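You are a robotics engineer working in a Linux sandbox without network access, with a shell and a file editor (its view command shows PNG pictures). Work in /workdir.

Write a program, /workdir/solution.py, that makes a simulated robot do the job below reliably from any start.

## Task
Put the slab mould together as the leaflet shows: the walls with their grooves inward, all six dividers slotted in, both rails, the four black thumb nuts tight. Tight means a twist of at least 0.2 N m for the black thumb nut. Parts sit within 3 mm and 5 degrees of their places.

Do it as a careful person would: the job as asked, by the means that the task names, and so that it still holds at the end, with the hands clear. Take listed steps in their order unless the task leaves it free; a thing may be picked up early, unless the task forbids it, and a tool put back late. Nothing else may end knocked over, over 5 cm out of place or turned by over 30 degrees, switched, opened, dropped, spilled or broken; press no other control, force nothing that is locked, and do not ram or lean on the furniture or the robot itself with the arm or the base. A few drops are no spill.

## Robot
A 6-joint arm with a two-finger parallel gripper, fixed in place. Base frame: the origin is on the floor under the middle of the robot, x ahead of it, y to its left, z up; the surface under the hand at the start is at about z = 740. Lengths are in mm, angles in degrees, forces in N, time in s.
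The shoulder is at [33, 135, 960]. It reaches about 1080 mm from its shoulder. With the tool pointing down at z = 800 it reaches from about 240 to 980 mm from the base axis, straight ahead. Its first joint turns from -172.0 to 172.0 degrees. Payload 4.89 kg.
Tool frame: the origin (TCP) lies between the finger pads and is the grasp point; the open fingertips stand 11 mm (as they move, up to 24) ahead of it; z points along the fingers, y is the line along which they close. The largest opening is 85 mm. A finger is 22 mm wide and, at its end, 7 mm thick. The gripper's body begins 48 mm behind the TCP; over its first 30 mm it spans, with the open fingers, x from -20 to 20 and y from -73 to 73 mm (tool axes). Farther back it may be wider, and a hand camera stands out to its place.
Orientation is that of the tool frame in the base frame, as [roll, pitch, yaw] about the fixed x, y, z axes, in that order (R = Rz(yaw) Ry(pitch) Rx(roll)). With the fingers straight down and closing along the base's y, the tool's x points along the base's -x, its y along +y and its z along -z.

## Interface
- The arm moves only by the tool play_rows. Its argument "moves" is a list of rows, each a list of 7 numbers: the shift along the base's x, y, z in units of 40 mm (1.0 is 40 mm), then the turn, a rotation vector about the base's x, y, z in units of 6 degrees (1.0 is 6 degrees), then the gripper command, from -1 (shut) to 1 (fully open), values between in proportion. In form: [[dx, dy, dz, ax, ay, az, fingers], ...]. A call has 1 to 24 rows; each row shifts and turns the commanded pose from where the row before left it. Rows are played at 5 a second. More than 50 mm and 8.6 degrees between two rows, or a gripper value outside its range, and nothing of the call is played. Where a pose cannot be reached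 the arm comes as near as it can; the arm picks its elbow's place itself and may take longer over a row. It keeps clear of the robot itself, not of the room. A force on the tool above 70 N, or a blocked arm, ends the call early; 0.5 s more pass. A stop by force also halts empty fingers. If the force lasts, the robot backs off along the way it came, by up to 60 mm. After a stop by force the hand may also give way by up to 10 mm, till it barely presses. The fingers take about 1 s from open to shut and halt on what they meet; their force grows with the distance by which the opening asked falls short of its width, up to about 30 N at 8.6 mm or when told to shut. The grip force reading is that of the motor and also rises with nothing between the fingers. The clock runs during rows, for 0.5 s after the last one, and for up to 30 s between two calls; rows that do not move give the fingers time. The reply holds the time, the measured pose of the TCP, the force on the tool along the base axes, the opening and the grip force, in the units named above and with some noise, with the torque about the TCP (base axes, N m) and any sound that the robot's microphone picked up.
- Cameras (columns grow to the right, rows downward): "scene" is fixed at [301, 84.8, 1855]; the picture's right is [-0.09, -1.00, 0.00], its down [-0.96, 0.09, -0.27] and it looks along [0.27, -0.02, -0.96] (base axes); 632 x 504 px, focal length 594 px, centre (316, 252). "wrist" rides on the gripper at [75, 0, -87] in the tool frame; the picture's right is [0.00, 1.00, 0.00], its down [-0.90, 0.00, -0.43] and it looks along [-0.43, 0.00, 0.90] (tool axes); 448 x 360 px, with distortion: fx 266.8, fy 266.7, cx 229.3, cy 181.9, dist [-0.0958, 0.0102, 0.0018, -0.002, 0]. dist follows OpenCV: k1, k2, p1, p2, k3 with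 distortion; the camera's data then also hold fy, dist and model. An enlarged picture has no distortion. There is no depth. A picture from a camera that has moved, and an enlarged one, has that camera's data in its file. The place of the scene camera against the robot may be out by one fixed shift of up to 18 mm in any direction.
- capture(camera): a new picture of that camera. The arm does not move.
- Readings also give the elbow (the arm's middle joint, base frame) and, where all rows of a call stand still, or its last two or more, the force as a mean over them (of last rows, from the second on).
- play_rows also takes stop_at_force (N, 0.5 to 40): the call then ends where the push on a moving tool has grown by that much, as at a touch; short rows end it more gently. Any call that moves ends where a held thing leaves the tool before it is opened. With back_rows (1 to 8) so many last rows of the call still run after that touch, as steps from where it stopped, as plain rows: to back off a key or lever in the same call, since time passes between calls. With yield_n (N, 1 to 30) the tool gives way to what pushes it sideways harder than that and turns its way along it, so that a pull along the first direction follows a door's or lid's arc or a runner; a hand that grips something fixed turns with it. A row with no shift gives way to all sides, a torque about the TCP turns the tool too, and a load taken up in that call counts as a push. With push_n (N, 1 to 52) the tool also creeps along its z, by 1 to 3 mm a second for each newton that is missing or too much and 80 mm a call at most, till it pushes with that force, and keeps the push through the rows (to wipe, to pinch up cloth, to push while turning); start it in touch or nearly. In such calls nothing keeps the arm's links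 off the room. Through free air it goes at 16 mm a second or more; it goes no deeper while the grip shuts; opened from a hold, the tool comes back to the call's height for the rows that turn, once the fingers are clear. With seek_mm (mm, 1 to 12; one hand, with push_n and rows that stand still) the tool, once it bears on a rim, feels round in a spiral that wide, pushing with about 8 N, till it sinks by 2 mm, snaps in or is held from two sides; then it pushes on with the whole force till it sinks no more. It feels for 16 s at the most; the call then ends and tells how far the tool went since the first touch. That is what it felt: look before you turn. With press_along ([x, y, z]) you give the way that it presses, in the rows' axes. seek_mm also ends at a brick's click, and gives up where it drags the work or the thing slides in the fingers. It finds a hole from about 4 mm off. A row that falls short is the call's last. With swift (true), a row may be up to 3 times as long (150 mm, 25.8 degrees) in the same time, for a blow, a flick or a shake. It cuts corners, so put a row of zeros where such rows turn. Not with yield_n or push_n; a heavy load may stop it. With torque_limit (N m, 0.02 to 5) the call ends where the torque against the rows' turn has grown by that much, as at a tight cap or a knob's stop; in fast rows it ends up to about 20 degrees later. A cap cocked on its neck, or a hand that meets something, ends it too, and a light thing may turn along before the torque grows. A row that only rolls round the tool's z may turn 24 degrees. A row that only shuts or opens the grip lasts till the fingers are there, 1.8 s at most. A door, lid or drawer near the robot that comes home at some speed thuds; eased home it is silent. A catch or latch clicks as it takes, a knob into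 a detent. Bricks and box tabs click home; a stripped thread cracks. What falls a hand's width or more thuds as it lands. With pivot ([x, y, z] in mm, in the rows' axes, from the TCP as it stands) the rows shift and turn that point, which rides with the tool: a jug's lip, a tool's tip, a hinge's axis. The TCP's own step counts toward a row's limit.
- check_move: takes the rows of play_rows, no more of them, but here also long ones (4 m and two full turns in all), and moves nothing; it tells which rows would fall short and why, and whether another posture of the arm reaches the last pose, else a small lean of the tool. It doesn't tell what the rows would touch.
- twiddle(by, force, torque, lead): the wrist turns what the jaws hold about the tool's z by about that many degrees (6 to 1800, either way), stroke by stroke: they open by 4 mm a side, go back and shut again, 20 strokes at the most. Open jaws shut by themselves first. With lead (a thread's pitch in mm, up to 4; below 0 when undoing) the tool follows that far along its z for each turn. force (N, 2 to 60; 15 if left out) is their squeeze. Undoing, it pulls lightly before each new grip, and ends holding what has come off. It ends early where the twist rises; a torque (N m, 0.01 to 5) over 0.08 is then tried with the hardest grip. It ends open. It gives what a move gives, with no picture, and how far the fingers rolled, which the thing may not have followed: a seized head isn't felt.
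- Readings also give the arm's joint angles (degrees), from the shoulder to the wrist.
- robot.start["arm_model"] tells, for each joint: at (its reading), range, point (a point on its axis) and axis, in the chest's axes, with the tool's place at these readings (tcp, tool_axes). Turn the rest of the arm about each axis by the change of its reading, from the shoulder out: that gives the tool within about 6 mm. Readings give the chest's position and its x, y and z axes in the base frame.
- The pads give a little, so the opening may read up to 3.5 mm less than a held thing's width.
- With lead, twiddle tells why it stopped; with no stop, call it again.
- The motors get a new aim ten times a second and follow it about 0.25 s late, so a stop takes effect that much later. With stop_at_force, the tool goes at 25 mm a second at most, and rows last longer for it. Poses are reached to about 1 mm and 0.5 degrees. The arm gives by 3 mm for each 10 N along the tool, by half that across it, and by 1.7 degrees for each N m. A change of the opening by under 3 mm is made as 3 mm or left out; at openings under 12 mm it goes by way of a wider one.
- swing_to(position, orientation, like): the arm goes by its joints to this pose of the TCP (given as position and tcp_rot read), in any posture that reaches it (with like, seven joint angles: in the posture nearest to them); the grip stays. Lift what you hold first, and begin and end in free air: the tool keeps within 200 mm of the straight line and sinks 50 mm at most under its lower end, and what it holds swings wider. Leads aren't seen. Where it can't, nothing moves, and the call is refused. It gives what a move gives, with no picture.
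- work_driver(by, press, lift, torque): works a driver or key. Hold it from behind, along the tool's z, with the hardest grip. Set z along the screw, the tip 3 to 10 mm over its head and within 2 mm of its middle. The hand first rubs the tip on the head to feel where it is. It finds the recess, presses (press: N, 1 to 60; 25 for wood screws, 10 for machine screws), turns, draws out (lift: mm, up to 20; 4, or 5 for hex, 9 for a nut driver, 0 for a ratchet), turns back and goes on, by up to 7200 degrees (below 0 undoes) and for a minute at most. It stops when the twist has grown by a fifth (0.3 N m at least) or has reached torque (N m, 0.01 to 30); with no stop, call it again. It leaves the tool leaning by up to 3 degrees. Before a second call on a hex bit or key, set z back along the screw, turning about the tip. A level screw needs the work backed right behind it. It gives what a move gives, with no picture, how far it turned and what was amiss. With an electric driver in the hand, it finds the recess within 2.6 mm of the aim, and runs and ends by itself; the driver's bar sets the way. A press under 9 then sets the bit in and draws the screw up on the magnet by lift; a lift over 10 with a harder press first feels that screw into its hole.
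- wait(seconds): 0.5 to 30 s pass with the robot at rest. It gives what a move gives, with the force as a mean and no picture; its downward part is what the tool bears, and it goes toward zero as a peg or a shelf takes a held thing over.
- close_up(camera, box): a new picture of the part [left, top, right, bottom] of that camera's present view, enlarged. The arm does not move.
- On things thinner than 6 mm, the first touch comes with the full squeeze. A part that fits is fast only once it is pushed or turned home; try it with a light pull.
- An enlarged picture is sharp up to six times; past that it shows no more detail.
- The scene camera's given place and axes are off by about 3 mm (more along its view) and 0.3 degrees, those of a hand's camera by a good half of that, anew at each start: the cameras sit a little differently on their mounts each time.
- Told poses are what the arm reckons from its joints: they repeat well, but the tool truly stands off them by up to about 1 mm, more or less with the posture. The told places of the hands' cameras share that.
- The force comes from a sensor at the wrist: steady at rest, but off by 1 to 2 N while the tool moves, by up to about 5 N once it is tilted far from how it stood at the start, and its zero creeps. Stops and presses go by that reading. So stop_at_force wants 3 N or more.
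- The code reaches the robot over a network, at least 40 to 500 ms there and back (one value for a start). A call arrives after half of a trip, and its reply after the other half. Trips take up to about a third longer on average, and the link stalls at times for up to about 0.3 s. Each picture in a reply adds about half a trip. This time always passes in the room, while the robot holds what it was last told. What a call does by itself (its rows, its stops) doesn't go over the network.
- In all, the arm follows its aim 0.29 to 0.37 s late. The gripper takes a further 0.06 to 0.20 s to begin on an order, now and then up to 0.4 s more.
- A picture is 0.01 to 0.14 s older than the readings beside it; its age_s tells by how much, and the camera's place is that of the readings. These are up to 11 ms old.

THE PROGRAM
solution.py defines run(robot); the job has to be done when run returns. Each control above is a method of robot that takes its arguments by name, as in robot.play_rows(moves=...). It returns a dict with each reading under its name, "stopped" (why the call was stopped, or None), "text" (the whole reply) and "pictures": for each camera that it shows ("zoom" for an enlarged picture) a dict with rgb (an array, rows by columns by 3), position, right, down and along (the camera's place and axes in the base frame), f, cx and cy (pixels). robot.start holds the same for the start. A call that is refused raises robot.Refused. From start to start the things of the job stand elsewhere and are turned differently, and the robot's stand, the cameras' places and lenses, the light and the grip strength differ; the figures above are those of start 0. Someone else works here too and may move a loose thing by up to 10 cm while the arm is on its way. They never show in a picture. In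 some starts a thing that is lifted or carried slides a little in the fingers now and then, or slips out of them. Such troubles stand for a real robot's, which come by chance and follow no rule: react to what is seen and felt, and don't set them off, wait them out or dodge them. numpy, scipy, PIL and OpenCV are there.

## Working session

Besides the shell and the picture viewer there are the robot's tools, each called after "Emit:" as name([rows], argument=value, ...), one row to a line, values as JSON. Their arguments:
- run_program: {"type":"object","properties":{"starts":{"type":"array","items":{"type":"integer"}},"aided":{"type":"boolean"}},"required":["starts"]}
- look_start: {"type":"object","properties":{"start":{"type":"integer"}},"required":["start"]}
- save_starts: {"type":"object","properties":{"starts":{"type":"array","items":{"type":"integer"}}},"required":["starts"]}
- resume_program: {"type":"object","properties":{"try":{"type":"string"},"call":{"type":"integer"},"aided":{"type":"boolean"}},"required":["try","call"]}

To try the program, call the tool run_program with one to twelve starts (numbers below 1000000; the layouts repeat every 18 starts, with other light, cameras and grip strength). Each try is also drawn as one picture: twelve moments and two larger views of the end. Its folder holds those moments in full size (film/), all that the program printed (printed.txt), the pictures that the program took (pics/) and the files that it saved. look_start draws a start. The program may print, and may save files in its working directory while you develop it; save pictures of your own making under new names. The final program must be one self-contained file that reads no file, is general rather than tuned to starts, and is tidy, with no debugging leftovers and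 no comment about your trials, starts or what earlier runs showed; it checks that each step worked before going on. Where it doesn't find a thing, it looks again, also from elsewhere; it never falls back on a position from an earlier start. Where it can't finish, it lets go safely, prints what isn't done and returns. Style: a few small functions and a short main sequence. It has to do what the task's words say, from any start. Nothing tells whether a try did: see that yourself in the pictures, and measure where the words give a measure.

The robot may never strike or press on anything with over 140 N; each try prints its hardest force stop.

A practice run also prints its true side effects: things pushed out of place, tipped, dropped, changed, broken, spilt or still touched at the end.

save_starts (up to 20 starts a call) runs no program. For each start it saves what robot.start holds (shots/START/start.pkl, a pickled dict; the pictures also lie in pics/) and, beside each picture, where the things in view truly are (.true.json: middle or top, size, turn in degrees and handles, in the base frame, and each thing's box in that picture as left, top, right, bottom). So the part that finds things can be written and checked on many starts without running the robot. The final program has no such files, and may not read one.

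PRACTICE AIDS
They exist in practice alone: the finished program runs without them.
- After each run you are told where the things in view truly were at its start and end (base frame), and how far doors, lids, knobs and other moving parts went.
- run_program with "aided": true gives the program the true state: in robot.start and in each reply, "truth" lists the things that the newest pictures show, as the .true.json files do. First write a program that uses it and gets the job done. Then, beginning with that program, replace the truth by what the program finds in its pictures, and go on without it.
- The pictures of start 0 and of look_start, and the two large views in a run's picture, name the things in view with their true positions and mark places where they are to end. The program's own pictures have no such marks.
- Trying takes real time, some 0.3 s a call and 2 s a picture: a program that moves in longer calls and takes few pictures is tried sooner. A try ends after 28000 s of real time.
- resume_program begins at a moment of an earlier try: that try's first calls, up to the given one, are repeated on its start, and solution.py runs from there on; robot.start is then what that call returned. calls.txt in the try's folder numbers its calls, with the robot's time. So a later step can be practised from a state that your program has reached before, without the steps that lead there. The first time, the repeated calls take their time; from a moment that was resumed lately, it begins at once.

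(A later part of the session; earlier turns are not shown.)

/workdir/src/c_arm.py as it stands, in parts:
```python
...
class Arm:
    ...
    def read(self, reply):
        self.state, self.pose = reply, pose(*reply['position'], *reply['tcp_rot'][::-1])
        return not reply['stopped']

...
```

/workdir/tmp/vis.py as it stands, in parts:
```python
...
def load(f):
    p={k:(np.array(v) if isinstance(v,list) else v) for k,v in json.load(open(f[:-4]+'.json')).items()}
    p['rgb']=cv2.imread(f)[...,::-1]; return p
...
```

```bash
cd /workdir; cat src/b_vision.py; cat src/c_arm.py; cat src/dbg_draw.py
```

```text
# ---------------------------------------------------------------- pictures

def tones(rgb):
    """Brightness, warmth and greenness on a log scale, which leaves the last two alone under shade."""
    r, g, b = np.moveaxis(np.log(rgb + 4.0), -1, 0)
    return np.stack([(r + g + b) / 3, r - b, g - (r + b) / 2], -1)


def grey_of(rgb):
    """The tones of the grey bench, which fills most of a wide picture."""
    t = tones(cv2.blur(rgb.astype(np.float32), (5, 5))).reshape(-1, 3)
    t = t[(abs(t[:, 1]) < 0.3) & (abs(t[:, 2]) < 0.08) & (t[:, 0] > 4.1)]
    return np.median(t, 0)


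def likeness(shape, t):
    """How much tones (taken against grey) look like that part; only differences of this matter."""
    warm, green, weight = shape.colour
    return weight * t[..., 0] - np.hypot((t[..., 1] - warm) / 0.2, (t[..., 2] - green) / 0.035)


class View:
    """A picture with its camera; `fix` corrects the told place of that camera."""

    def __init__(self, picture, grey=None, fix=np.eye(4)):
        self.rgb = picture['rgb'].astype(np.float32)
        self.grey = grey_of(self.rgb) if grey is None else grey
        self.told = pose(*picture['position'])
        axes = np.column_stack([picture[k] for k in ('right', 'down', 'along')])
        self.told[:3, :3] = Rotation.from_matrix(axes).as_matrix()
        self.pose = self.told @ fix
        self.f, self.centre = picture['f'], np.array([picture['cx'], picture['cy']]) - 0.5
        self.size = np.array(self.rgb.shape[1::-1])

    def project(self, points):
        p = apply(inv(self.pose), points)
        return p[..., :2] / np.maximum(p[..., 2:], 1.0) * self.f + self.centre

    def inside(self, uv, margin=0.0):
        return ((uv >= margin) & (uv <= self.size - 1 - margin)).all(-1)

    def sample(self, uv, image=None):
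        uv = uv.astype(np.float32)
        return cv2.remap(self.rgb if image is None else image, uv[..., 0], uv[..., 1], cv2.INTER_LINEAR,
                         borderMode=cv2.BORDER_REPLICATE)


def reach_of_rays(boxes, T, eye, points, grow=0.0):
    """Where each ray from the eye through a point first meets the boxes: 1 is at the point, inf a miss."""
    back = inv(T)
    origin = apply(back, eye)
    step = apply(back, points) - origin
    step[abs(step) < 1e-9] = 1e-9
    low = (boxes[:, None, 0] - grow - origin) / step
    high = (boxes[:, None, 1] + grow - origin) / step
    enter, leave = np.minimum(low, high).max(-1), np.maximum(low, high).min(-1)
    return np.where((enter < leave) & (leave > 0), enter, np.inf).min(0)


def outline(shape, eye):
    """Rows of (point, tangent, outward) along the edges of a part that show from the eye, all in its frame."""
    if shape is NUT:
        rim = ring(0, 0, shape.size[0] / 2, 1)
        rim[((eye - rim[:, :3]) * rim[:, 6:]).sum(1) > 0, 2] = -shape.size[2]
        return rim
    points, tangents = shape.edges[:, :3], shape.edges[:, 3:6]
    across = unit(np.cross(tangents, points - eye))
    found = [shape.marks] if eye[2] > 0 else []
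    for out in (across, -across):
        clear = [np.isinf(reach_of_rays(shape.cores, np.eye(4), eye, points + d * out))
                 for d in (0.05, shape.bevel + 1.0, -0.05)]
        found.append(np.hstack([points + shape.bevel * out, tangents, out])[clear[0] & clear[1] & ~clear[2]])
    return np.vstack(found)


def showing(pieces, T, eye, blockers):
    """For each (shape, place) of a group at T: the shape and its unhidden outline in the group's frame."""
    for shape, place in pieces:
        rows = outline(shape, apply(inv(T @ place), eye))
        rows = np.hstack([apply(place, rows[:, :3]), rows[:, 3:6] @ place[:3, :3].T, rows[:, 6:] @ place[:3, :3].T])
        others = [(s.boxes, T @ p) for s, p in pieces if p is not place and s is not BASE]
        for boxes, where in list(blockers) + others:
            rows = rows[reach_of_rays(boxes, where, eye, apply(T, rows[:, :3]), 1.0) > 1.0]
        yield shape, rows


def alone(shape):
    return [(shape, np.eye(4))]


class Traces:
    """Colour profiles across the expected outline of a part in one view, and how edge-like each spot is."""

    def __init__(self, shape, rows, T, view, span):
        self.view, self.points = view, rows[:, :3]
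        self.uv = view.project(apply(T, self.points))
        along, out = (view.project(apply(T, self.points + 0.1 * rows[:, k:k + 3])) - self.uv for k in (3, 6))
        along = unit(along)
        self.normal = unit(out - along * (out * along).sum(1, keepdims=True))
        self.mm = apply(inv(view.pose) @ T, self.points)[:, 2] / view.f
        self.half = int(np.clip(span / np.median(self.mm), 3, 200)) + 6
        grid = self.uv[:, None] + np.arange(-self.half, self.half + 1)[:, None] * self.normal[:, None]
        self.rgb = np.mean([view.sample(grid + k * along[:, None]) for k in (-2, -1, 0, 1, 2)], 0)
        like = likeness(shape, tones(self.rgb) - view.grey).astype(np.float32)
        step = cv2.filter2D(like, -1, np.float32([[1, 2, 1, 0, -1, -2, -1]]) / 4, borderType=cv2.BORDER_REPLICATE)
        self.step = np.maximum(step, 0) * view.inside(grid, 2)

    def offsets(self, T):
        """How far (px) the outline would lie outward of the traces' middles with the part at T."""
        return ((self.view.project(apply(T, self.points)) - self.uv) * self.normal).sum(1)

    def slopes(self, T):
        return (np.stack([self.offsets(T @ nudge) for nudge in NUDGES], 1) - self.offsets(T)[:, None]) / 0.05

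    def pick(self, T, span):
        """The best edge within span (mm) of the outline at T: its offset (px) and its weight."""
        k, rows = np.arange(2 * self.half + 1), np.arange(len(self.uv))[:, None]
        away = (k - self.half - self.offsets(T)[:, None]) / np.maximum(span / self.mm, 1.5)[:, None]
        peaks = self.step >= cv2.dilate(self.step, np.ones((1, 3)))
        merit = np.minimum(self.step, 2.0) * peaks * np.exp(-0.5 * away ** 2) * (abs(away) < 2)
        best = 5 + merit[:, 5:-5].argmax(1)[:, None]
        near = self.rgb[rows, best + np.arange(-4, 5)]
        contrast = unit(near[:, 1:3].mean(1) - near[:, -3:-1].mean(1))
        fall = np.maximum(-np.diff((near * contrast[:, None]).sum(-1)), 0) * [0.3, 0.8, 1, 1, 1, 1, 0.8, 0.3]
        fine = (fall ** 2 * np.arange(-3.5, 4)).sum(1) / ((fall ** 2).sum(1) + 1e-6)
        strength = self.step[rows, best][:, 0] * (merit[rows, best][:, 0] > 0)
        return best[:, 0] - self.half + fine, np.clip((strength - 0.25) / 0.5, 0, 1)


NUDGES = [twist(0.05 * d) for d in np.eye(6)]


def traces_of(pieces, T, views, blockers, span):
    """The views are all taken from one place."""
    traces = []
    for shape, rows in showing(pieces, T, views[0].pose[:3, 3], blockers) if views else ():
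        for view in views:
            seen = rows[view.inside(view.project(apply(T, rows[:, :3])), 4)]
            if len(seen):
                traces.append(Traces(shape, seen, T, view, span))
    return traces


def search(pieces, T, views, blockers, ranges):
    """The pose near T, within ranges (three of its six freedoms), whose outline lies best on edges."""
    ranges = np.array(ranges, float)
    lever = np.radians(ranges[3:].max()) * pieces[0][0].size[0] / 2
    traces = traces_of(pieces, T, views, blockers, ranges[:3].max() + lever)
    steps = np.array(list(itertools.product(*[np.linspace(-r, r, 15) if r else [0.0] for r in ranges])))
    score = -0.01 * norm(steps / np.maximum(ranges, 1e-9), axis=1) * (1 + sum(len(t.points) for t in traces))
    for t in traces:
        blur = max(0.7, ranges[:3].max() / 14 / np.median(t.mm))
        wide = cv2.dilate(np.minimum(t.step, 1.5), np.ones((1, 2 * int(blur) + 1)))
        wide = cv2.GaussianBlur(wide, (2 * int(2 * blur) + 1, 1), blur)
        at = np.clip(np.rint(steps @ t.slopes(T).T).astype(int) + t.half, 0, 2 * t.half)
        score = score + wide[np.arange(len(wide)), at].sum(1)
    return T @ twist(steps[score.argmax()])


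def fit(pieces, T, views, blockers, sigma, prior=None):
    """Settles T on the edges, held to the prior by sigma. Gives the pose and the share of edge found."""
    prior, sigma, share = T if prior is None else prior, np.array(sigma, float), 0.0
    for spans in ((1.5, 1.0, 0.6), (0.5, 0.35, 0.25)):
        traces = traces_of(pieces, T, views, blockers, 2 * spans[0])
        for span in spans if traces else ():
            H = np.diag(1 / sigma ** 2)
            g = -H @ untwist(inv(prior) @ T)
            hits = []
            for t in traces:
                at, weight = t.pick(T, span)
                miss, J = at - t.offsets(T), t.slopes(T)
                scale = np.maximum(span / t.mm, 0.6)
                w = weight / (1 + (miss / scale) ** 2) ** 2 / np.maximum(0.25 / t.mm, 1.0) ** 2
                H, g = H + J.T @ (J * w[:, None]), g + J.T @ (w * miss)
                hits.append((weight > 0.3) & (abs(miss) < np.maximum(0.4 / t.mm, 1.0)))
            T, share = T @ twist(np.linalg.solve(H, g)), np.concatenate(hits).mean()
    return T, share


# ---------------------------------------------------------------- arm and hand camera

def downward(x, y, z, yaw):
    """The tool pointing down, with its x (the camera's side) toward yaw."""
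    return pose(x, y, z, yaw, 0, 180)


def raised(T, dz):
    return pose(z=dz) @ T


def tip_of(opening):
    """How far the fingertips stand ahead of the TCP."""
    return 24.3 - 57.0 * (1 - np.sqrt(1 - ((opening / 2 - 5) / 57.0) ** 2))


def finger_boxes(opening):
    y, z = opening / 2, tip_of(opening)
    finger = np.array([[(-11, y, z - 40), (11, y + 14, z)], [(-20, y - 2, -75), (20, 73, z - 36)]])
    mirror = np.sort(finger * [1, -1, 1], axis=1)
    return np.vstack([finger, mirror, [[(-20, -40, -75), (20, 40, -48)]]])


class Arm:
    def __init__(self, robot):
        self.robot, self.opening = robot, 85.0
        self.read(robot.start)
        self.lens = robot.start['pictures']['wrist']
        view = View(self.lens)
        self.grey, self.mount, self.fix = view.grey, inv(self.pose) @ view.told, np.eye(4)
        self.foot = np.add(robot.start['arm_model']['point'][0], robot.start['chest position'])

    def read(self, reply):
        self.state, self.pose = reply, pose(*reply['position'], *reply['tcp_rot'][::-1])
        return not reply['stopped']

    def joints(self, T):
        """For the tool at T: the first and last joint's angle, the wrist's middle and the forearm's end."""
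        wrist = apply(T, (0, 0, -242))
        x, y = (wrist - self.foot)[:2]
        first = np.arctan2(y, x) - np.arcsin(min(127.0 / np.hypot(x, y), 1.0))
        side = np.array([-np.sin(first), np.cos(first), 0.0])
        out = unit(np.cross(T[:3, 2], side))
        last = np.arctan2(out @ T[:3, 1], -out @ T[:3, 0])
        return np.degrees(first), np.degrees(last), wrist, wrist - 100 * out - 127 * side

    def reaches(self, T):
        _, last, _, forearm = self.joints(T)
        return abs(last) < 168 and 130 < norm(forearm - self.foot) < 809

    def row(self, start, end):
        turn = Rotation.from_matrix(end[:3, :3] @ start[:3, :3].T).as_rotvec(degrees=True)
        return np.r_[(end[:3, 3] - start[:3, 3]) / 40, turn / 6, self.opening / 42.5 - 1]

    def rows(self, poses, step=35.0, turn=8.0):
        rows = []
        for start, end in zip([self.pose] + poses, poses):
            whole = self.row(start, end)
            n = int(np.ceil(max(norm(whole[:3]) * 40 / step, norm(whole[3:6]) * 6 / turn, 0.5)))
            rows += [np.r_[whole[:6] / n, whole[6]].tolist()] * n
        return rows

    def still(self, count):
        return [self.row(np.eye(4), np.eye(4)).tolist()] * count

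    def play(self, rows, **options):
        """Plays the rows; says whether all of them ran."""
        return all(self.read(self.robot.play_rows(moves=rows[k:k + 24], **options)) for k in range(0, len(rows), 24))

    def move(self, *poses, step=35.0, rest=2, **options):
        return self.play(self.rows(list(poses), step) + self.still(rest), **options)

    def between(self, start, end):
        """Poses from start to end that turn the hand the way round that its last joint allows."""
        spins = [first + 180 - last for first, last, *_ in map(self.joints, (start, end))]
        tilts = [untwist(T @ inv(downward(0, 0, 0, spin)))[3:] for T, spin in zip((start, end), spins)]
        count, poses = int(abs(spins[1] - spins[0]) // 45) + 1, []
        for k in np.arange(1, count + 1) / count:
            place, tilt, spin = (a + k * (b - a) for a, b in ((start[:3, 3], end[:3, 3]), tilts, spins))
            poses.append(twist(np.r_[place, tilt]) @ downward(0, 0, 0, spin))
        return poses

    def settle(self, goal):
        """Comes to the goal finely. Tiny steps aren't followed, so each try comes in from a little way off."""
        for _ in range(5):
            aside = raised(goal @ pose(yaw=1.6), 3.0)
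            there = self.rows([aside, goal])
            self.play(there[:-1] + self.still(1) + there[-1:] + self.still(3))
            self.picture([200, 160, 250, 200])
            miss = untwist(inv(goal) @ self.pose)
            if norm(miss[:2]) < 0.16 and abs(miss[5]) < 0.05 and norm(miss[3:5]) < 0.12:
                break
        return miss

    def grip(self, opening):
        self.opening = opening
        self.play(self.still(6))
        return self.state['grip_width']

    @property
    def camera(self):
        return self.pose @ self.mount @ self.fix

    def pixels(self, points):
        """Where points lie in the hand camera's own, distorted picture."""
        p = apply(inv(self.camera), points)
        xy = np.clip(p[:, :2] / np.maximum(p[:, 2:], 1.0), -1.5, 1.5)
        k1, k2 = self.lens.get('dist', (0, 0))[:2]
        r = (xy ** 2).sum(1, keepdims=True)
        return xy * (1 + k1 * r + k2 * r * r) * self.lens['f'] + [self.lens['cx'], self.lens['cy']]

    def picture(self, box=None):
        box = [0, 0, *self.lens['rgb'].shape[1::-1]] if box is None else [int(v) for v in box]
        view = View(self.robot.close_up(camera='wrist', box=box)['pictures']['zoom'], self.grey, self.fix)
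        self.pose = view.told @ inv(self.mount)
        return view

    def look(self, pieces, T, blockers, zoom=2.5, margin=12):
        """Enlarged pictures that between them cover what shows of a group of parts at T."""
        points = np.vstack([rows[:, :3] for _, rows in showing(pieces, T, self.camera[:3, 3], blockers)])
        size = np.array(self.lens['rgb'].shape[1::-1])
        uv, tile, views = self.pixels(apply(T, points)), size / zoom, []
        uv = uv[((uv > 2) & (uv < size - 2)).all(1)]
        if not len(uv):
            return views
        low, high = np.maximum(uv.min(0) - margin, 0), np.minimum(uv.max(0) + margin, size)
        counts = np.ceil((high - low) / tile).astype(int)
        for cell in itertools.product(*map(range, counts)):
            middle = low + (np.array(cell) + 0.5) * (high - low) / counts
            corner = np.clip(middle - tile / 2, 0, size - tile)
            if (abs(uv - middle) < (high - low) / counts / 2).all(1).sum() >= 8:
                views.append(self.picture(np.r_[corner, corner + tile]))
        return views

    def fingers(self):
        return [(finger_boxes(self.state['grip_width']), self.pose)]


def overlay(pieces,T,view,blockers=(),sc=1,span=0.4):
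    im=cv2.resize(np.clip(view.rgb,0,255).astype(np.uint8)[...,::-1],None,fx=sc,fy=sc,interpolation=cv2.INTER_CUBIC)
    for t in traces_of(pieces,T,[view],blockers,1.0):
        at,w=t.pick(T,span)
        for uv,a,ww,mm in zip(t.uv,at,w,t.mm):
            ok=ww>0.3 and abs(a)<max(0.4/mm,1)
            p=(uv+0.5)*sc-0.5
            cv2.circle(im,(int(p[0]*16),int(p[1]*16)),12,(0,200,0) if ok else (0,0,255),-1,cv2.LINE_AA,4)
    return im
def montage(ims,cols):
    H=max(i.shape[0] for i in ims);W=max(i.shape[1] for i in ims)
    o=np.zeros(((len(ims)+cols-1)//cols*H,cols*W,3),np.uint8)
    for k,i in enumerate(ims): o[k//cols*H:k//cols*H+i.shape[0],k%cols*W:k%cols*W+i.shape[1]]=i
    return o
```

View /workdir/start0/pics/000_scene.png

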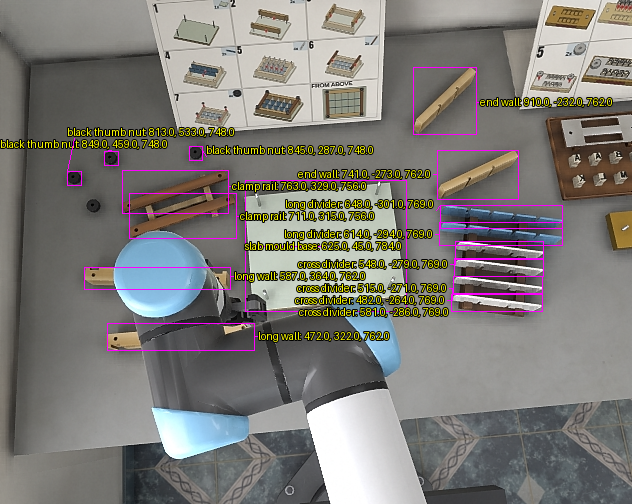

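```bash
cd /workdir; cat tmp/lst.py; cat tmp/mm.py; cat tmp/vis.py | head -60; cat solution.py | head -80; python3 -c "
import json,glob
print(open('shots/0/pics/000_scene.true.json').read()[:1500])
"; ls shots/0 shots/0/pics runs/008_start3 runs/008_start3/pics
```

```text
import json
for s in range(18):
    T={}
    for c in ('scene','wrist'):
        for t in json.load(open(f'shots/{s}/pics/000_{c}.true.json'))['things']:
            T[(t['name'],tuple(t['centre']))]=t
    by={}
    for (n,c),t in T.items(): by.setdefault(n,[]).append(t)
    print(s,' | '.join(n[:9]+':'+' '.join('(%d,%d,%d)'%(t['centre'][0],t['centre'][1],t['yaw']) for t in v) for n,v in sorted(by.items())))
    if s==0: print({n:v[0]['size'] for n,v in by.items()})
    else:
        for n,v in by.items():
            for t in v:
                if n in S and (t['size']!=S[n] or t['foot_top_z']!=Z[n]): print('   diff',n,t['size'],t['foot_top_z'])
    if s==0: S={n:v[0]['size'] for n,v in by.items()}; Z={n:v[0]['foot_top_z'] for n,v in by.items()}
import sys,cv2,numpy as np,glob,os
# usage: mm.py out cols scale files...
out,cols,sc=sys.argv[1],int(sys.argv[2]),float(sys.argv[3])
ims=[]
for f in sys.argv[4:]:
    i=cv2.imread(f); i=cv2.resize(i,None,fx=sc,fy=sc,interpolation=cv2.INTER_CUBIC if sc>=1 else cv2.INTER_AREA)
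    cv2.putText(i,os.path.basename(f)[:-4],(3,14),0,0.5,(0,255,255),1); ims.append(i)
H=max(i.shape[0] for i in ims);W=max(i.shape[1] for i in ims)
rows=(len(ims)+cols-1)//cols
o=np.zeros((rows*H,cols*W,3),np.uint8)
for k,i in enumerate(ims): o[k//cols*H:k//cols*H+i.shape[0],k%cols*W:k%cols*W+i.shape[1]]=i
cv2.imwrite(out,o)
import numpy as np, cv2, json, pickle
def load(f):
    p={k:(np.array(v) if isinstance(v,list) else v) for k,v in json.load(open(f[:-4]+'.json')).items()}
    p['rgb']=cv2.imread(f)[...,::-1]; return p
def proj(p,X):
    d=X-p['position']; z=d@p['along']; x=d@p['right']/z; y=d@p['down']/z
    if 'dist' in p:
        k1,k2,p1,p2,k3=p['dist']; r=x*x+y*y; g=1+k1*r+k2*r*r+k3*r**3
        x,y=x*g+2*p1*x*y+p2*(r+2*x*x), y*g+p1*(r+2*y*y)+2*p2*x*y
    return np.stack([x*p['f']+p['cx'],y*p.get('fy',p['f'])+p['cy']],-1)
def ortho(p,c,yaw,z,w,h,s,grid=10):
    u=np.array([np.cos(np.radians(yaw)),np.sin(np.radians(yaw)),0]); v=np.array([-u[1],u[0],0])
    a,b=np.meshgrid((np.arange(int(w*s))-w*s/2)/s,-(np.arange(int(h*s))-h*s/2)/s)
    X=np.array([c[0],c[1],z])+a[...,None]*u+b[...,None]*v
    uv=proj(p,X).astype(np.float32)
    o=cv2.remap(np.ascontiguousarray(p['rgb'][...,::-1]),uv[...,0],uv[...,1],cv2.INTER_CUBIC)
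    if grid:
        for g in np.arange(-(w//2//grid)*grid,w/2,grid):
            x=int(round(g*s+w*s/2)); cv2.line(o,(x,0),(x,8),(0,255,255),1); cv2.putText(o,'%g'%g,(x+1,18),0,0.35,(0,255,255),1)
        for g in np.arange(-(h//2//grid)*grid,h/2,grid):
            y=int(round(-g*s+h*s/2)); cv2.line(o,(0,y),(8,y),(0,255,255),1); cv2.putText(o,'%g'%g,(10,y+3),0,0.35,(0,255,255),1)
    return o
def ray(p,uv):
    d=p['along']+p['right']*(uv[0]-p['cx'])/p['f']+p['down']*(uv[1]-p['cy'])/p['f']; return d/np.linalg.norm(d)
def tri(obs):
    A=np.zeros((3,3));b=np.zeros(3)
    for p,uv in obs:
        d=ray(p,uv);M=np.eye(3)-np.outer(d,d);A+=M;b+=M@p['position']
    return np.linalg.solve(A,b)
def onz(p,uv,z):
    d=ray(p,uv); return p['position']+d*(z-p['position'][2])/d[2]
import itertools

import cv2
import numpy as np
from scipy.spatial.transform import Rotation

TABLE = 740.0           # height of the bench
FLOOR = TABLE + 12.0    # height of the mould's floor
STUD_X, STUD_Y, STUD_TOP = 116.0, 93.0, 76.0


# ---------------------------------------------------------------- poses

def pose(x=0.0, y=0.0, z=0.0, yaw=0.0, pitch=0.0, roll=0.0):
    T = np.eye(4)
    T[:3, :3] = Rotation.from_euler('xyz', [roll, pitch, yaw], degrees=True).as_matrix()
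    T[:3, 3] = x, y, z
    return T


def twist(d):
    """The pose for a shift (mm) and a rotation vector (degrees)."""
    T = pose(*d[:3])
    T[:3, :3] = Rotation.from_rotvec(d[3:], degrees=True).as_matrix()
    return T


def untwist(T):
    return np.r_[T[:3, 3], Rotation.from_matrix(T[:3, :3]).as_rotvec(degrees=True)]


def apply(T, points):
    return np.asarray(points, float) @ T[:3, :3].T + T[:3, 3]


def yaw_of(T):
    return np.degrees(np.arctan2(T[1, 0], T[0, 0]))


def unit(v):
    return v / np.maximum(np.linalg.norm(v, axis=-1, keepdims=True), 1e-9)


def wrap(angle):
    return (angle + 180.0) % 360.0 - 180.0


inv, norm = np.linalg.inv, np.linalg.norm


# ---------------------------------------------------------------- the parts

class Shape:
    """A kind of part. Its origin is the middle of its top, x its length, +y its grooved side.

    cuts are (x, width) of grooves `deep` into the +y side, or of slots from height slot[0] to slot[1].
    colour is (warmth, greenness, weight of brightness); rest is the height of its top as laid out.
    """

    def __init__(self, name, size, colour, rest, cuts=(), deep=0.0, slot=None, holes=(), bevel=0.0):
        self.name, self.size, self.colour, self.rest = name, np.array(size, float), colour, rest
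        self.cuts, self.deep, self.bevel = cuts, deep, bevel
        a, b, h = size[0] / 2, size[1] / 2, size[2]
        ends = [-a] + [x + s * w / 2 for x, w in cuts for s in (-1, 1)] + [a]
        boxes = [[(x0, -b, -h), (x1, b, 0)] for x0, x1 in zip(ends[::2], ends[1::2])]
        if cuts:
            low, high = slot or (-h, 0)
            boxes.append([(-a, -b, low), (a, b - deep, high)])
        self.boxes = np.array(boxes, float)
        self.cores = self.boxes + np.array([[bevel] * 3, [-bevel] * 3])
        self.edges = np.vstack([box_edges(*core) for core in self.cores])
        marks = [ring(x, y, r, -1) for x, y, r in holes]
        if deep or (slot and slot[1] < 0):
            for x, w in cuts:
                for s in (-1, 1):
                    marks.append(line((x + s * w / 2, b - (deep or 2 * b) + 1, 0), (x + s * w / 2, b - 1, 0),
                                      (-s, 0, 0), 0.5))
        self.marks = np.vstack(marks) if marks else np.zeros((0, 9))


{"time_s": 0.0, "things": [{"name": "slab mould base", "centre": [625.0, 45.0, 784.0], "size": [290.0, 230.0, 88.0], "yaw": 91.0, "tilt": 0, "foot_top_z": [740.0, 828.0], "box": [245, 180, 406, 311]}, {"name": "long wall", "centre": [472.0, 322.0, 762.0], "size": [264.0, 24.0, 45.0], "yaw": -90.0, "tilt": 0, "foot_top_z": [740.0, 785.0], "box": [107, 323, 254, 350]}, {"name": "end wall", "centre": [741.0, -273.0, 762.0], "size": [166.0, 16.0, 45.0], "yaw": -69.0, "tilt": 0, "foot_top_z": [740.0, 785.0], "box": [437, 150, 518, 199]}, {"name": "long divider", "centre": [614.0, -294.0, 769.0], "size": [224.0, 4.0, 44.0], "yaw": -103.0, "tilt": 0, "foot_top_z": [747.0, 791.0], "box": [439, 222, 562, 245]}, {"name": "clamp rail", "centre": [711.0, 315.0, 756.0], "size": [212.0, 20.0, 9.0], "yaw": -75.0, "tilt":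 0, "foot_top_z": [752.0, 761.0], "box": [129, 193, 236, 238]}, {"name": "long wall", "centre": [587.0, 364.0, 762.0], "size": [264.0, 24.0, 45.0], "yaw": 83.0, "tilt": 0, "foot_top_z": [740.0, 785.0], "box": [84, 267, 230, 289]}, {"name": "end wall", "centre": [910.0, -232.0, 762.0], "size": [166.0, 16.0, 45.0], "yaw": -50.0, "tilt": 0, "foot_top_z": [740.0, 785.0], "box": [413, 67, 476, 134]}, {"name": "long divider", "centre": [648.0, -301.0, 769.0], "size": [224.0, 4.0, 44.0], "yaw": -103.0, "tilt": 0, "foot_top_z": [747.0, 791.0], "box": [440, 205, 562, 228]}, {"name": "clamp rail", "centre": [763.0, 329.0, 756.0], "size": [212.0, 20.0, 9.0], "yaw": -75.0, "tilt": 0, "f
runs/008_start3:
calls.txt
film
film.png
log.pkl
pics
printed.txt
solution.py

runs/008_start3/pics:
000_scene.json
000_scene.png
000_wrist.json
000_wrist.png
005_scene.json
005_scene.png
008_zoom.json
008_zoom.png
012_zoom.json
012_zoom.png
015_zoom.json
015_zoom.png
019_zoom.json
019_zoom.png
022_zoom.json
022_zoom.png
026_zoom.json
026_zoom.png
029_zoom.json
029_zoom.png

shots/0:
pics
start.pkl

shots/0/pics:
000_scene.json
000_scene.png
000_scene.true.json
000_wrist.json
000_wrist.png
000_wrist.true.json
```

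```bash
cd /workdir; python3 tmp/mm.py tmp/m0.png 3 0.8 $(for s in 0 1 2 3 4 5 6 7 8; do echo shots/$s/pics/000_scene.png; done); python3 tmp/mm.py tmp/m1.png 3 0.8 $(for s in 9 10 11 12 13 14 15 16 17; do echo shots/$s/pics/000_scene.png; done)
```

```text
(no output)
```

View /workdir/tmp/m0.png

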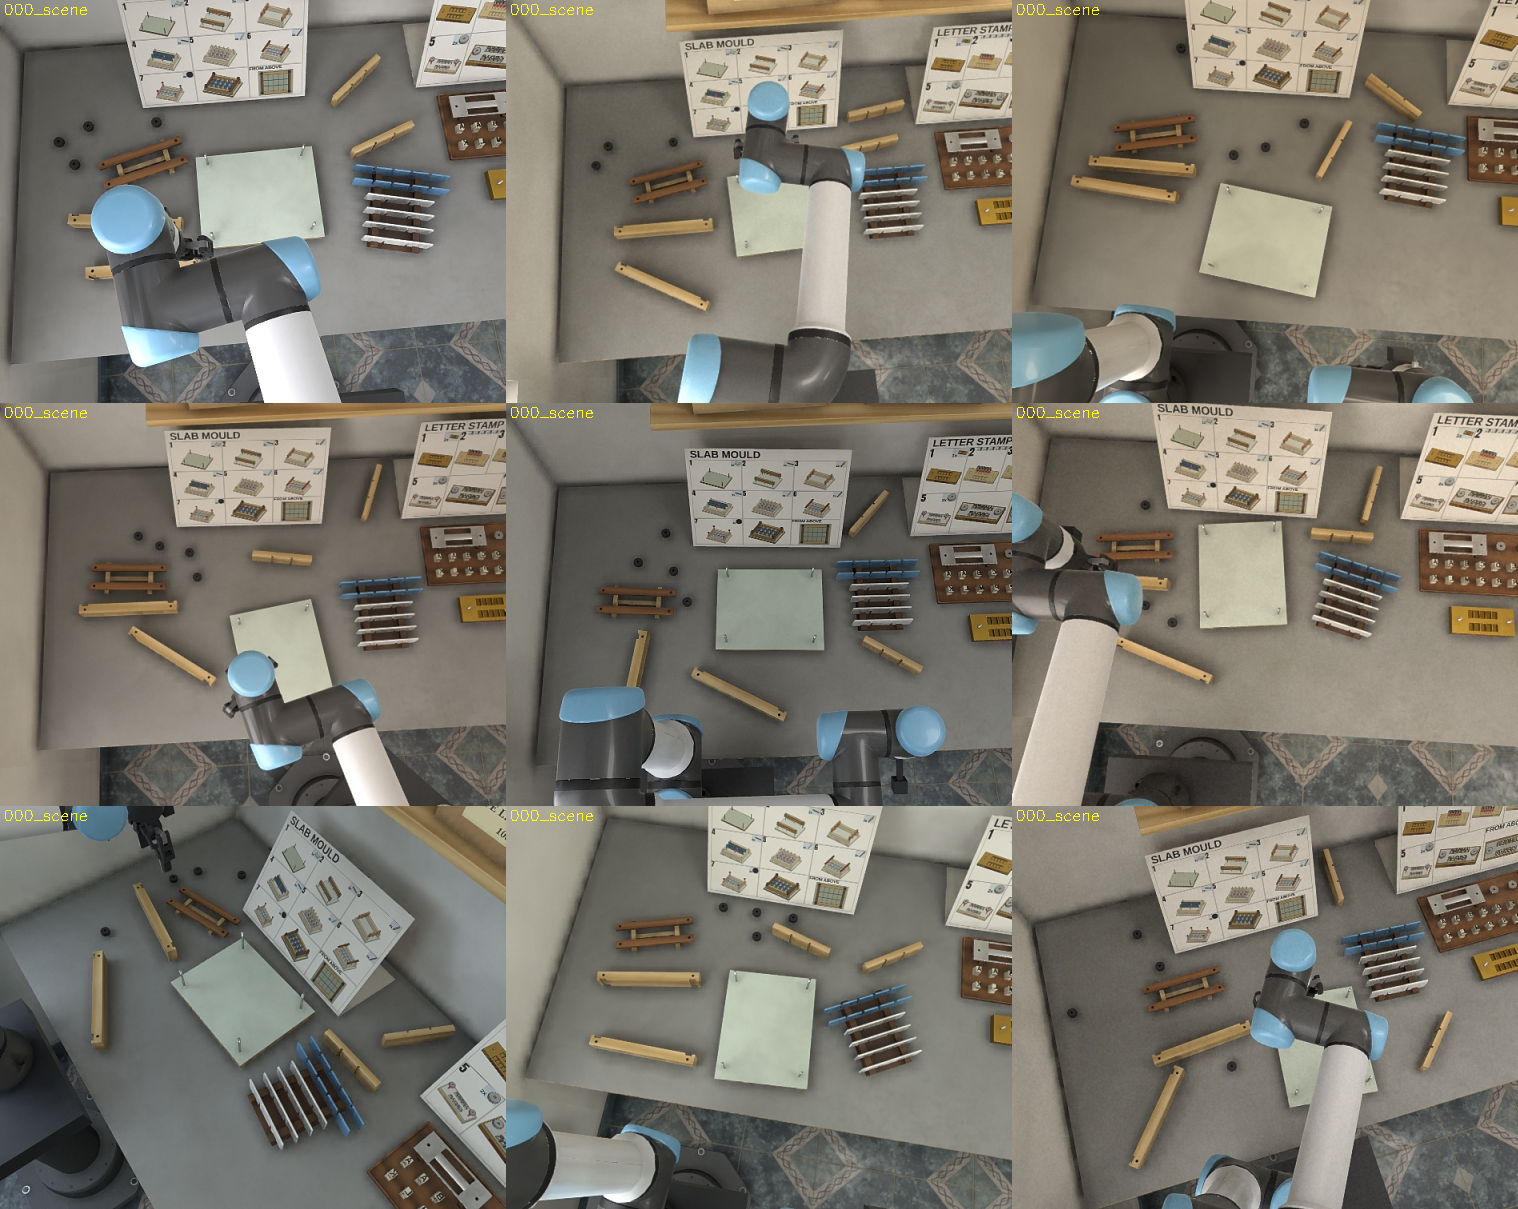

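View /workdir/tmp/m1.png

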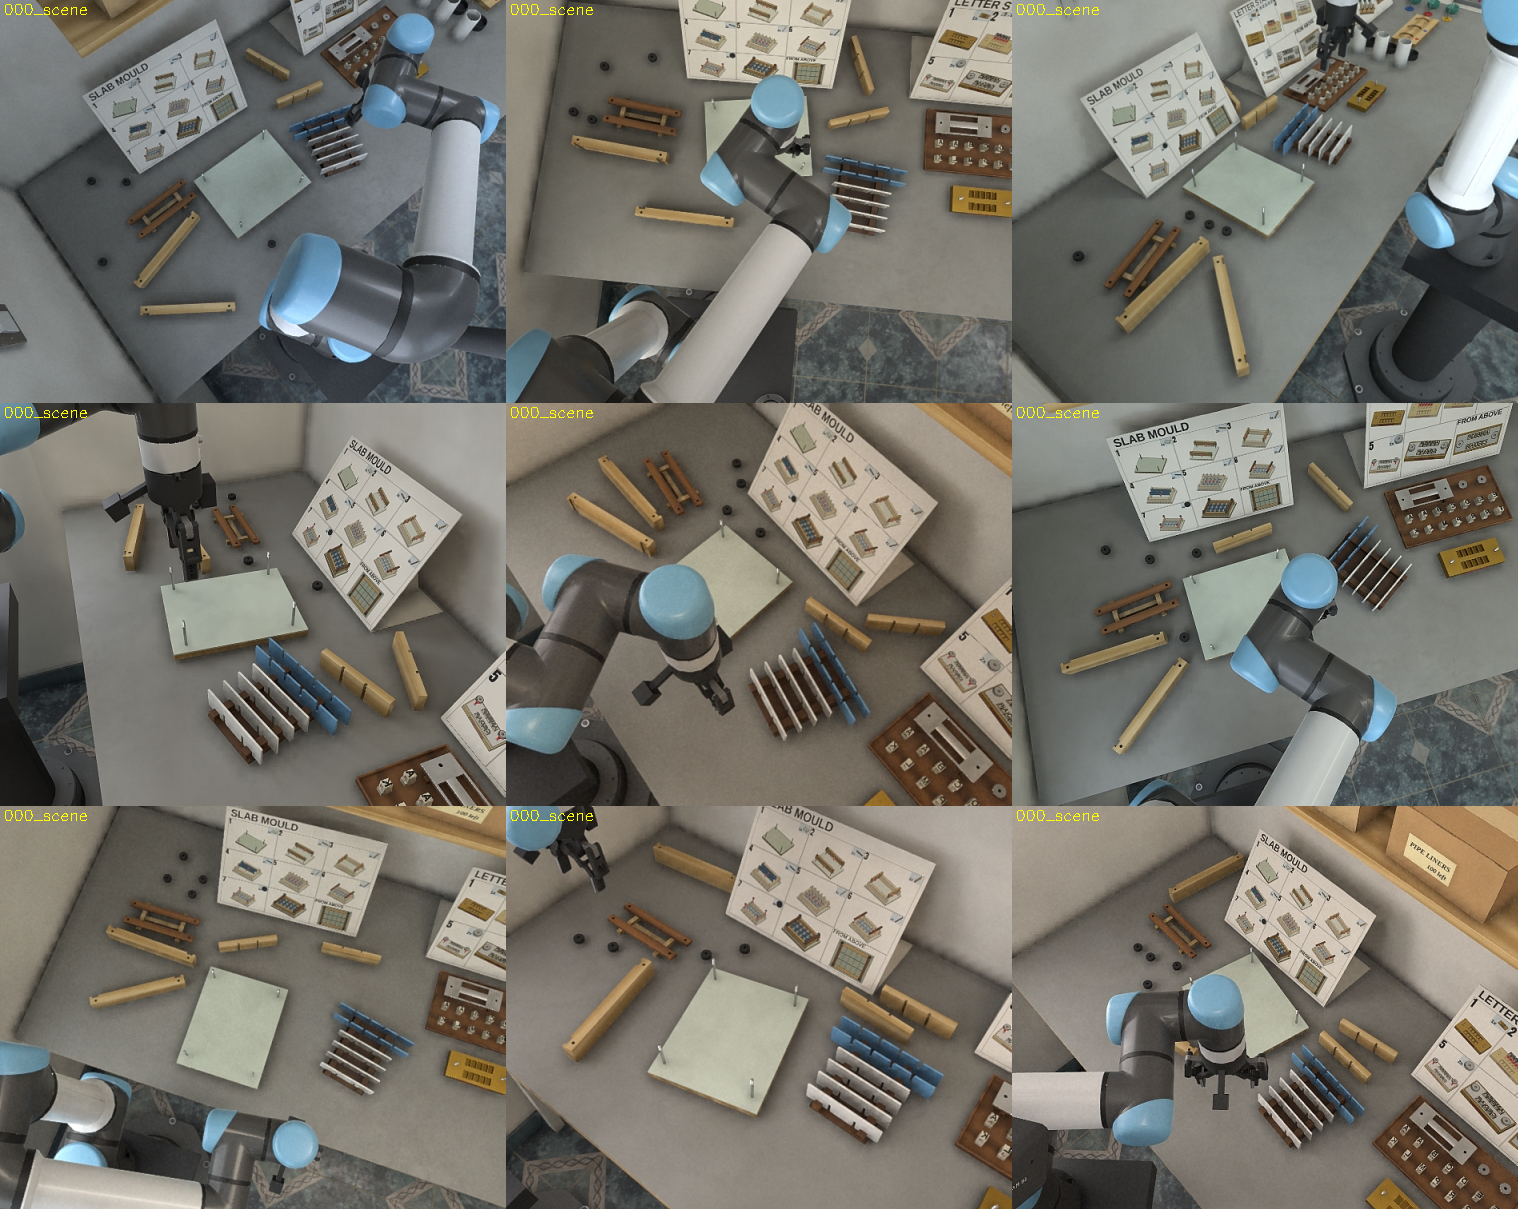

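```bash
cd /workdir; python3 tmp/lst.py | cut -c1-520; sed -n '/^def run/,$p' runs/008_start3/solution.py; python3 - <<'E'
import pickle
L=pickle.load(open('runs/008_start3/log.pkl','rb'))
print(type(L), len(L))
for e in L[:3]:
    print(type(e), e.keys() if hasattr(e,'keys') else [type(x) for x in e])
E
```

```text
0 black thu:(849,459,-30) (813,533,155) (845,287,120) | clamp rai:(711,315,-75) (763,329,-75) | cross div:(482,-264,-103) (515,-271,-103) (548,-279,-103) (581,-286,-103) | end wall:(741,-273,-69) (910,-232,-50) | long divi:(614,-294,-103) (648,-301,-103) | long wall:(472,322,-90) (587,364,83) | slab moul:(625,45,91)
{'slab mould base': [290.0, 230.0, 88.0], 'long wall': [264.0, 24.0, 45.0], 'end wall': [166.0, 16.0, 45.0], 'long divider': [224.0, 4.0, 44.0], 'clamp rail': [212.0, 20.0, 9.0], 'cross divider': [156.0, 4.0, 44.0], 'black thumb nut': [26.0, 26.0, 16.0]}
1 black thu:(774,492,95) (830,270,-161) (783,55,-3) | clamp rai:(681,280,-78) (734,291,-78) | cross div:(519,-322,-89) (553,-321,-89) (587,-321,-89) (621,-321,-89) | end wall:(772,-288,-81) (878,-322,-80) | long divi:(655,-320,-89) (689,-320,-89) | long wall:(411,308,62) (569,300,91) | slab moul:(602,-30,-87)
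2 black thu:(944,39,35) (652,-130,99) (752,-309,-80) | clamp rai:(668,73,-78) (721,85,-78) | cross div:(571,-588,-97) (605,-591,-97) (638,-595,-97) (672,-599,-97) | end wall:(834,-536,53) (679,-387,-25) | long divi:(706,-603,-97) (740,-607,-97) | long wall:(537,133,85) (601,96,89) | slab moul:(439,-231,-98)
3 black thu:(876,-271,-180) (810,-233,-137) (954,-229,88) | clamp rai:(933,-83,-138) (969,-123,-138) | cross div:(296,-440,-134) (320,-463,-134) (345,-487,-134) (369,-510,-134) | end wall:(668,-431,-144) (606,-757,114) | long divi:(394,-534,-134) (418,-557,-134) | long wall:(702,-23,-170) (882,-40,44) | slab moul:(480,-217,144)
4 black thu:(732,139,-111) (820,63,-93) (608,1,-11) | clamp rai:(587,142,-94) (641,138,-94) | cross div:(525,-526,-91) (559,-526,-91) (593,-527,-91) (627,-527,-91) | end wall:(435,-542,-122) (851,-522,138) | long divi:(661,-527,-91) (695,-528,-91) | long wall:(345,-136,62) (391,137,170) | slab moul:(578,-226,-92)
5 black thu:(752,373,-121) (835,131,-172) (505,21,146) | clamp rai:(683,141,-85) (737,146,-85) | cross div:(518,-425,-105) (550,-433,-105) (583,-442,-105) (616,-451,-105) | end wall:(769,-421,-92) (892,-501,-14) | long divi:(649,-460,-105) (682,-469,-105) | long wall:(403,28,-109) (606,171,89) | slab moul:(649,-155,-174)
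6 black thu:(850,200,1) (678,305,95) (753,289,130) | clamp rai:(652,134,-72) (704,150,-72) | cross div:(477,-428,-100) (511,-434,-100) (544,-440,-100) (578,-446,-100) | end wall:(709,-439,-88) (878,-484,153) | long divi:(611,-452,-100) (644,-458,-100) | long wall:(316,45,-116) (550,184,81) | slab moul:(606,-152,93)
7 black thu:(813,-128,178) (888,-20,11) (885,-219,-140) | clamp rai:(751,143,-75) (803,157,-75) | cross div:(521,-511,-63) (551,-495,-63) (581,-480,-63) (611,-464,-63) | end wall:(803,-496,-59) (813,-249,-108) | long divi:(642,-449,-63) (672,-433,-63) | long wall:(639,129,-81) (448,99,88) | slab moul:(561,-196,3)
8 black thu:(692,426,-128) (871,209,171) (758,169,-71) | clamp rai:(645,121,-89) (699,122,-89) | cross div:(504,-432,-94) (538,-434,-94) (572,-436,-94) (605,-438,-94) | end wall:(342,-476,136) (882,-374,-3) | long divi:(639,-441,-94) (673,-443,-94) | long wall:(356,265,142) (507,111,94) | slab moul:(418,-188,-6)
9 black thu:(863,287,-70) (627,400,-51) (790,204,153) | clamp rai:(620,166,-90) (674,166,-90) | cross div:(399,-361,-108) (431,-371,-108) (464,-382,-108) (496,-393,-108) | end wall:(674,-416,-104) (830,-409,-163) | long divi:(528,-404,-108) (560,-415,-108) | long wall:(355,279,-127) (530,225,103) | slab moul:(537,-104,-91)
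10 black thu:(631,407,114) (833,261,-78) (648,463,-95) | clamp rai:(627,267,-96) (680,262,-96) | cross div:(401,-353,-96) (435,-356,-96) (468,-360,-96) (502,-363,-96) | end wall:(704,-342,-71) (861,-341,-159) | long divi:(536,-367,-96) (570,-370,-96) | long wall:(549,307,-95) (379,107,89) | slab moul:(620,-68,-81)
11 black thu:(808,575,69) (680,319,70) (618,312,-9) | clamp rai:(648,475,-78) (701,486,-78) | cross div:(491,-148,-85) (525,-145,-85) (559,-141,-85) (593,-138,-85) | end wall:(790,-137,-92) (936,-144,-25) | long divi:(627,-135,-85) (660,-132,-85) | long wall:(416,471,-39) (577,501,90) | slab moul:(619,144,-179)
12 black thu:(724,85,26) (793,424,72) (673,411,-6) | clamp rai:(716,250,-90) (770,250,-90) | cross div:(522,-389,-73) (555,-380,-73) (587,-370,-73) (620,-360,-73) | end wall:(772,-374,-70) (886,-382,71) | long divi:(652,-350,-73) (685,-340,-73) | long wall:(470,286,-107) (600,213,-86) | slab moul:(620,-82,-6)
13 black thu:(754,158,34) (836,207,-36) (869,271,-135) | clamp rai:(667,322,-97) (720,315,-97) | cross div:(518,-306,-101) (552,-313,-101) (585,-319,-101) (618,-326,-101) | end wall:(754,-258,-78) (872,-351,-44) | long divi:(652,-333,-101) (685,-339,-101) | long wall:(496,290,-72) (586,347,91) | slab moul:(590,-15,-173)
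14 black thu:(772,-79,121) (789,49,-94) (552,6,-5) | clamp rai:(636,105,-83) (690,112,-83) | cross div:(529,-556,-57) (557,-537,-57) (585,-518,-57) (614,-499,-57) | end wall:(775,-213,95) (857,-490,25) | long divi:(642,-481,-57) (670,-462,-57) | long wall:(405,119,130) (557,183,92) | slab moul:(597,-175,-88)
15 black thu:(964,133,-163) (854,65,173) (910,51,-141) | clamp rai:(717,117,-89) (771,118,-89) | cross div:(472,-516,-102) (505,-524,-102) (538,-531,-102) (571,-538,-102) | end wall:(818,-431,94) (754,-144,-63) | long divi:(605,-545,-102) (638,-552,-102) | long wall:(520,100,123) (658,115,88) | slab moul:(514,-182,-179)
16 black thu:(610,186,-94) (754,-87,129) (823,-146,2) | clamp rai:(701,69,-91) (755,69,-91) | cross div:(598,-549,-91) (632,-550,-91) (666,-550,-91) (700,-551,-91) | end wall:(831,-487,86) (892,-552,-90) | long divi:(734,-551,-91) (768,-552,-91) | long wall:(512,-34,-172) (964,125,95) | slab moul:(616,-276,-166)
17 black thu:(764,-117,163) (797,-75,0) (669,-123,-38) | clamp rai:(842,-170,-136) (879,-209,-136) | cross div:(277,-498,-139) (300,-524,-139) (322,-549,-139) (344,-575,-139) | end wall:(455,-661,-136) (505,-723,-126) | long divi:(366,-601,-139) (389,-627,-139) | long wall:(519,-171,56) (1070,-255,128) | slab moul:(600,-397,-147)
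def run(robot):
    a=Arm(robot)
    T=robot.start['truth']
    a.go([a.p[0],a.p[1],1080])
    q=np.array([130,-450,1080.]); a.go(q,down(110)); robot.wait(seconds=0.5); r=a.cap('scene'); T=r['truth']
    b=[t for t in T if t['name']=='slab mould base'][0]; c=np.array(b['centre'][:2])
    az=np.degrees(np.arctan2(c[1],c[0]-60))
    for dy in (-135,-90,-45,0,45,90,135):
        R=down(180+az+dy); a.go([c[0],c[1],1100],R); robot.wait(seconds=0.5); a.zoom([0,0,448,360])
    a.save()
<class 'list'> 8
<class 'dict'> dict_keys(['stopped', 'text', 'taken', 'truth', 'pictures', 'at', 'rot'])
<class 'dict'> dict_keys(['stopped', 'text', '0.87 times; it has an f, cx and cy of its own', 'truth', 'pictures', 'at', 'rot'])
<class 'dict'> dict_keys(['stopped', 'text', '0.87 times; it has an f, cx and cy of its own', 'truth', 'pictures', 'at', 'rot'])
```

```bash
cd /workdir; python3 - <<'E'
import re
s=open('src/c_arm.py').read()
s=s.replace("min(127.0 / np.hypot(x, y), 1.0)","min(134.0 / np.hypot(x, y), 1.0)").replace("- 127 * side","- 134 * side")
open('src/c_arm.py','w').write(s)
E
ls runs/00{2,3,4,6,7}*/pics | head -120 | tr '\n' ' '; cat tmp/t2.py | head -50
```

```text
runs/002_start1/pics: 000_scene.json 000_scene.png 000_wrist.json 000_wrist.png  runs/003_start4/pics: 000_scene.json 000_scene.png 000_wrist.json 000_wrist.png 001_zoom.json 001_zoom.png 002_zoom.json 002_zoom.png 003_zoom.json 003_zoom.png 004_zoom.json 004_zoom.png 005_zoom.json 005_zoom.png 006_zoom.json 006_zoom.png 007_zoom.json 007_zoom.png 008_zoom.json 008_zoom.png 009_zoom.json 009_zoom.png 010_zoom.json 010_zoom.png  runs/004_start4/pics: 000_scene.json 000_scene.png 000_wrist.json 000_wrist.png 003_wrist.json 003_wrist.png 004_zoom.json 004_zoom.png 007_wrist.json 007_wrist.png 008_zoom.json 008_zoom.png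 011_wrist.json 011_wrist.png 012_zoom.json 012_zoom.png 014_wrist.json 014_wrist.png 015_zoom.json 015_zoom.png 018_wrist.json 018_wrist.png 019_zoom.json 019_zoom.png 022_wrist.json 022_wrist.png 023_zoom.json 023_zoom.png 025_wrist.json 025_wrist.png 026_zoom.json 026_zoom.png 028_wrist.json 028_wrist.png 030_zoom.json 030_zoom.png 032_wrist.json 032_wrist.png 033_zoom.json 033_zoom.png 036_wrist.json 036_wrist.png 037_zoom.json 037_zoom.png 039_wrist.json 039_wrist.png 040_zoom.json 040_zoom.png 044_wrist.json 044_wrist.png 045_zoom.json 045_zoom.png 047_wrist.json 047_wrist.png 048_zoom.json 048_zoom.png 051_wrist.json 051_wrist.png 052_zoom.json 052_zoom.png  runs/006_start4/pics: 000_scene.json 000_scene.png 000_wrist.json 000_wrist.png 002_zoom.json 002_zoom.png 004_zoom.json 004_zoom.png 007_zoom.json 007_zoom.png 009_zoom.json 009_zoom.png 011_zoom.json 011_zoom.png 013_zoom.json 013_zoom.png 016_zoom.json 016_zoom.png 018_zoom.json 018_zoom.png 020_zoom.json 020_zoom.png 022_zoom.json 022_zoom.png 025_zoom.json import pickle,types
for f in ('a_geom','b_vision','c_arm'): exec(open(f'src/{f}.py').read())
np.set_printoptions(precision=1,suppress=True,linewidth=200)
for s in (0,1,4,17):
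    r=types.SimpleNamespace(start=pickle.load(open(f'shots/{s}/start.pkl','rb')))
    a=Arm(r); print(a.joints(a.pose),r.start['joint angles'],r.start['arm_model']['point'][3:])
for p,rot,j in [([449.0, -299.8, 950.3],[-179.8, 50.3, -144.8],[-76.4, 6.3, 0.0, 120.9, 103.7, 44.2, -121.6]),([498.2, 250.1, 999.5],[-179.5, 49.9, 150.4],[33.3, 7.0, 0.0, 127.2, 162.1, 133.2, 51.9])]:
    print(a.joints(pose(*p,*rot[::-1]))[:2],j)
m=r.start['arm_model']; P=np.array(m['point']);A=np.array(m['axis'])
print('side',(P[6]-P[0])@A[1],'elbow',np.linalg.norm(np.cross(P[3]-P[1],A[1])),np.linalg.norm(np.cross(P[4]-P[3],A[1])),'lat',[(P[k]-P[0])@A[1] for k in range(7)], np.linalg.norm(P[5]-P[6]))
```

```bash
cd /workdir; python3 tmp/mm.py tmp/m0.png 4 0.8 $(ls runs/004_start4/pics/*zoom.png | head -16)
```

```text
(no output)
```

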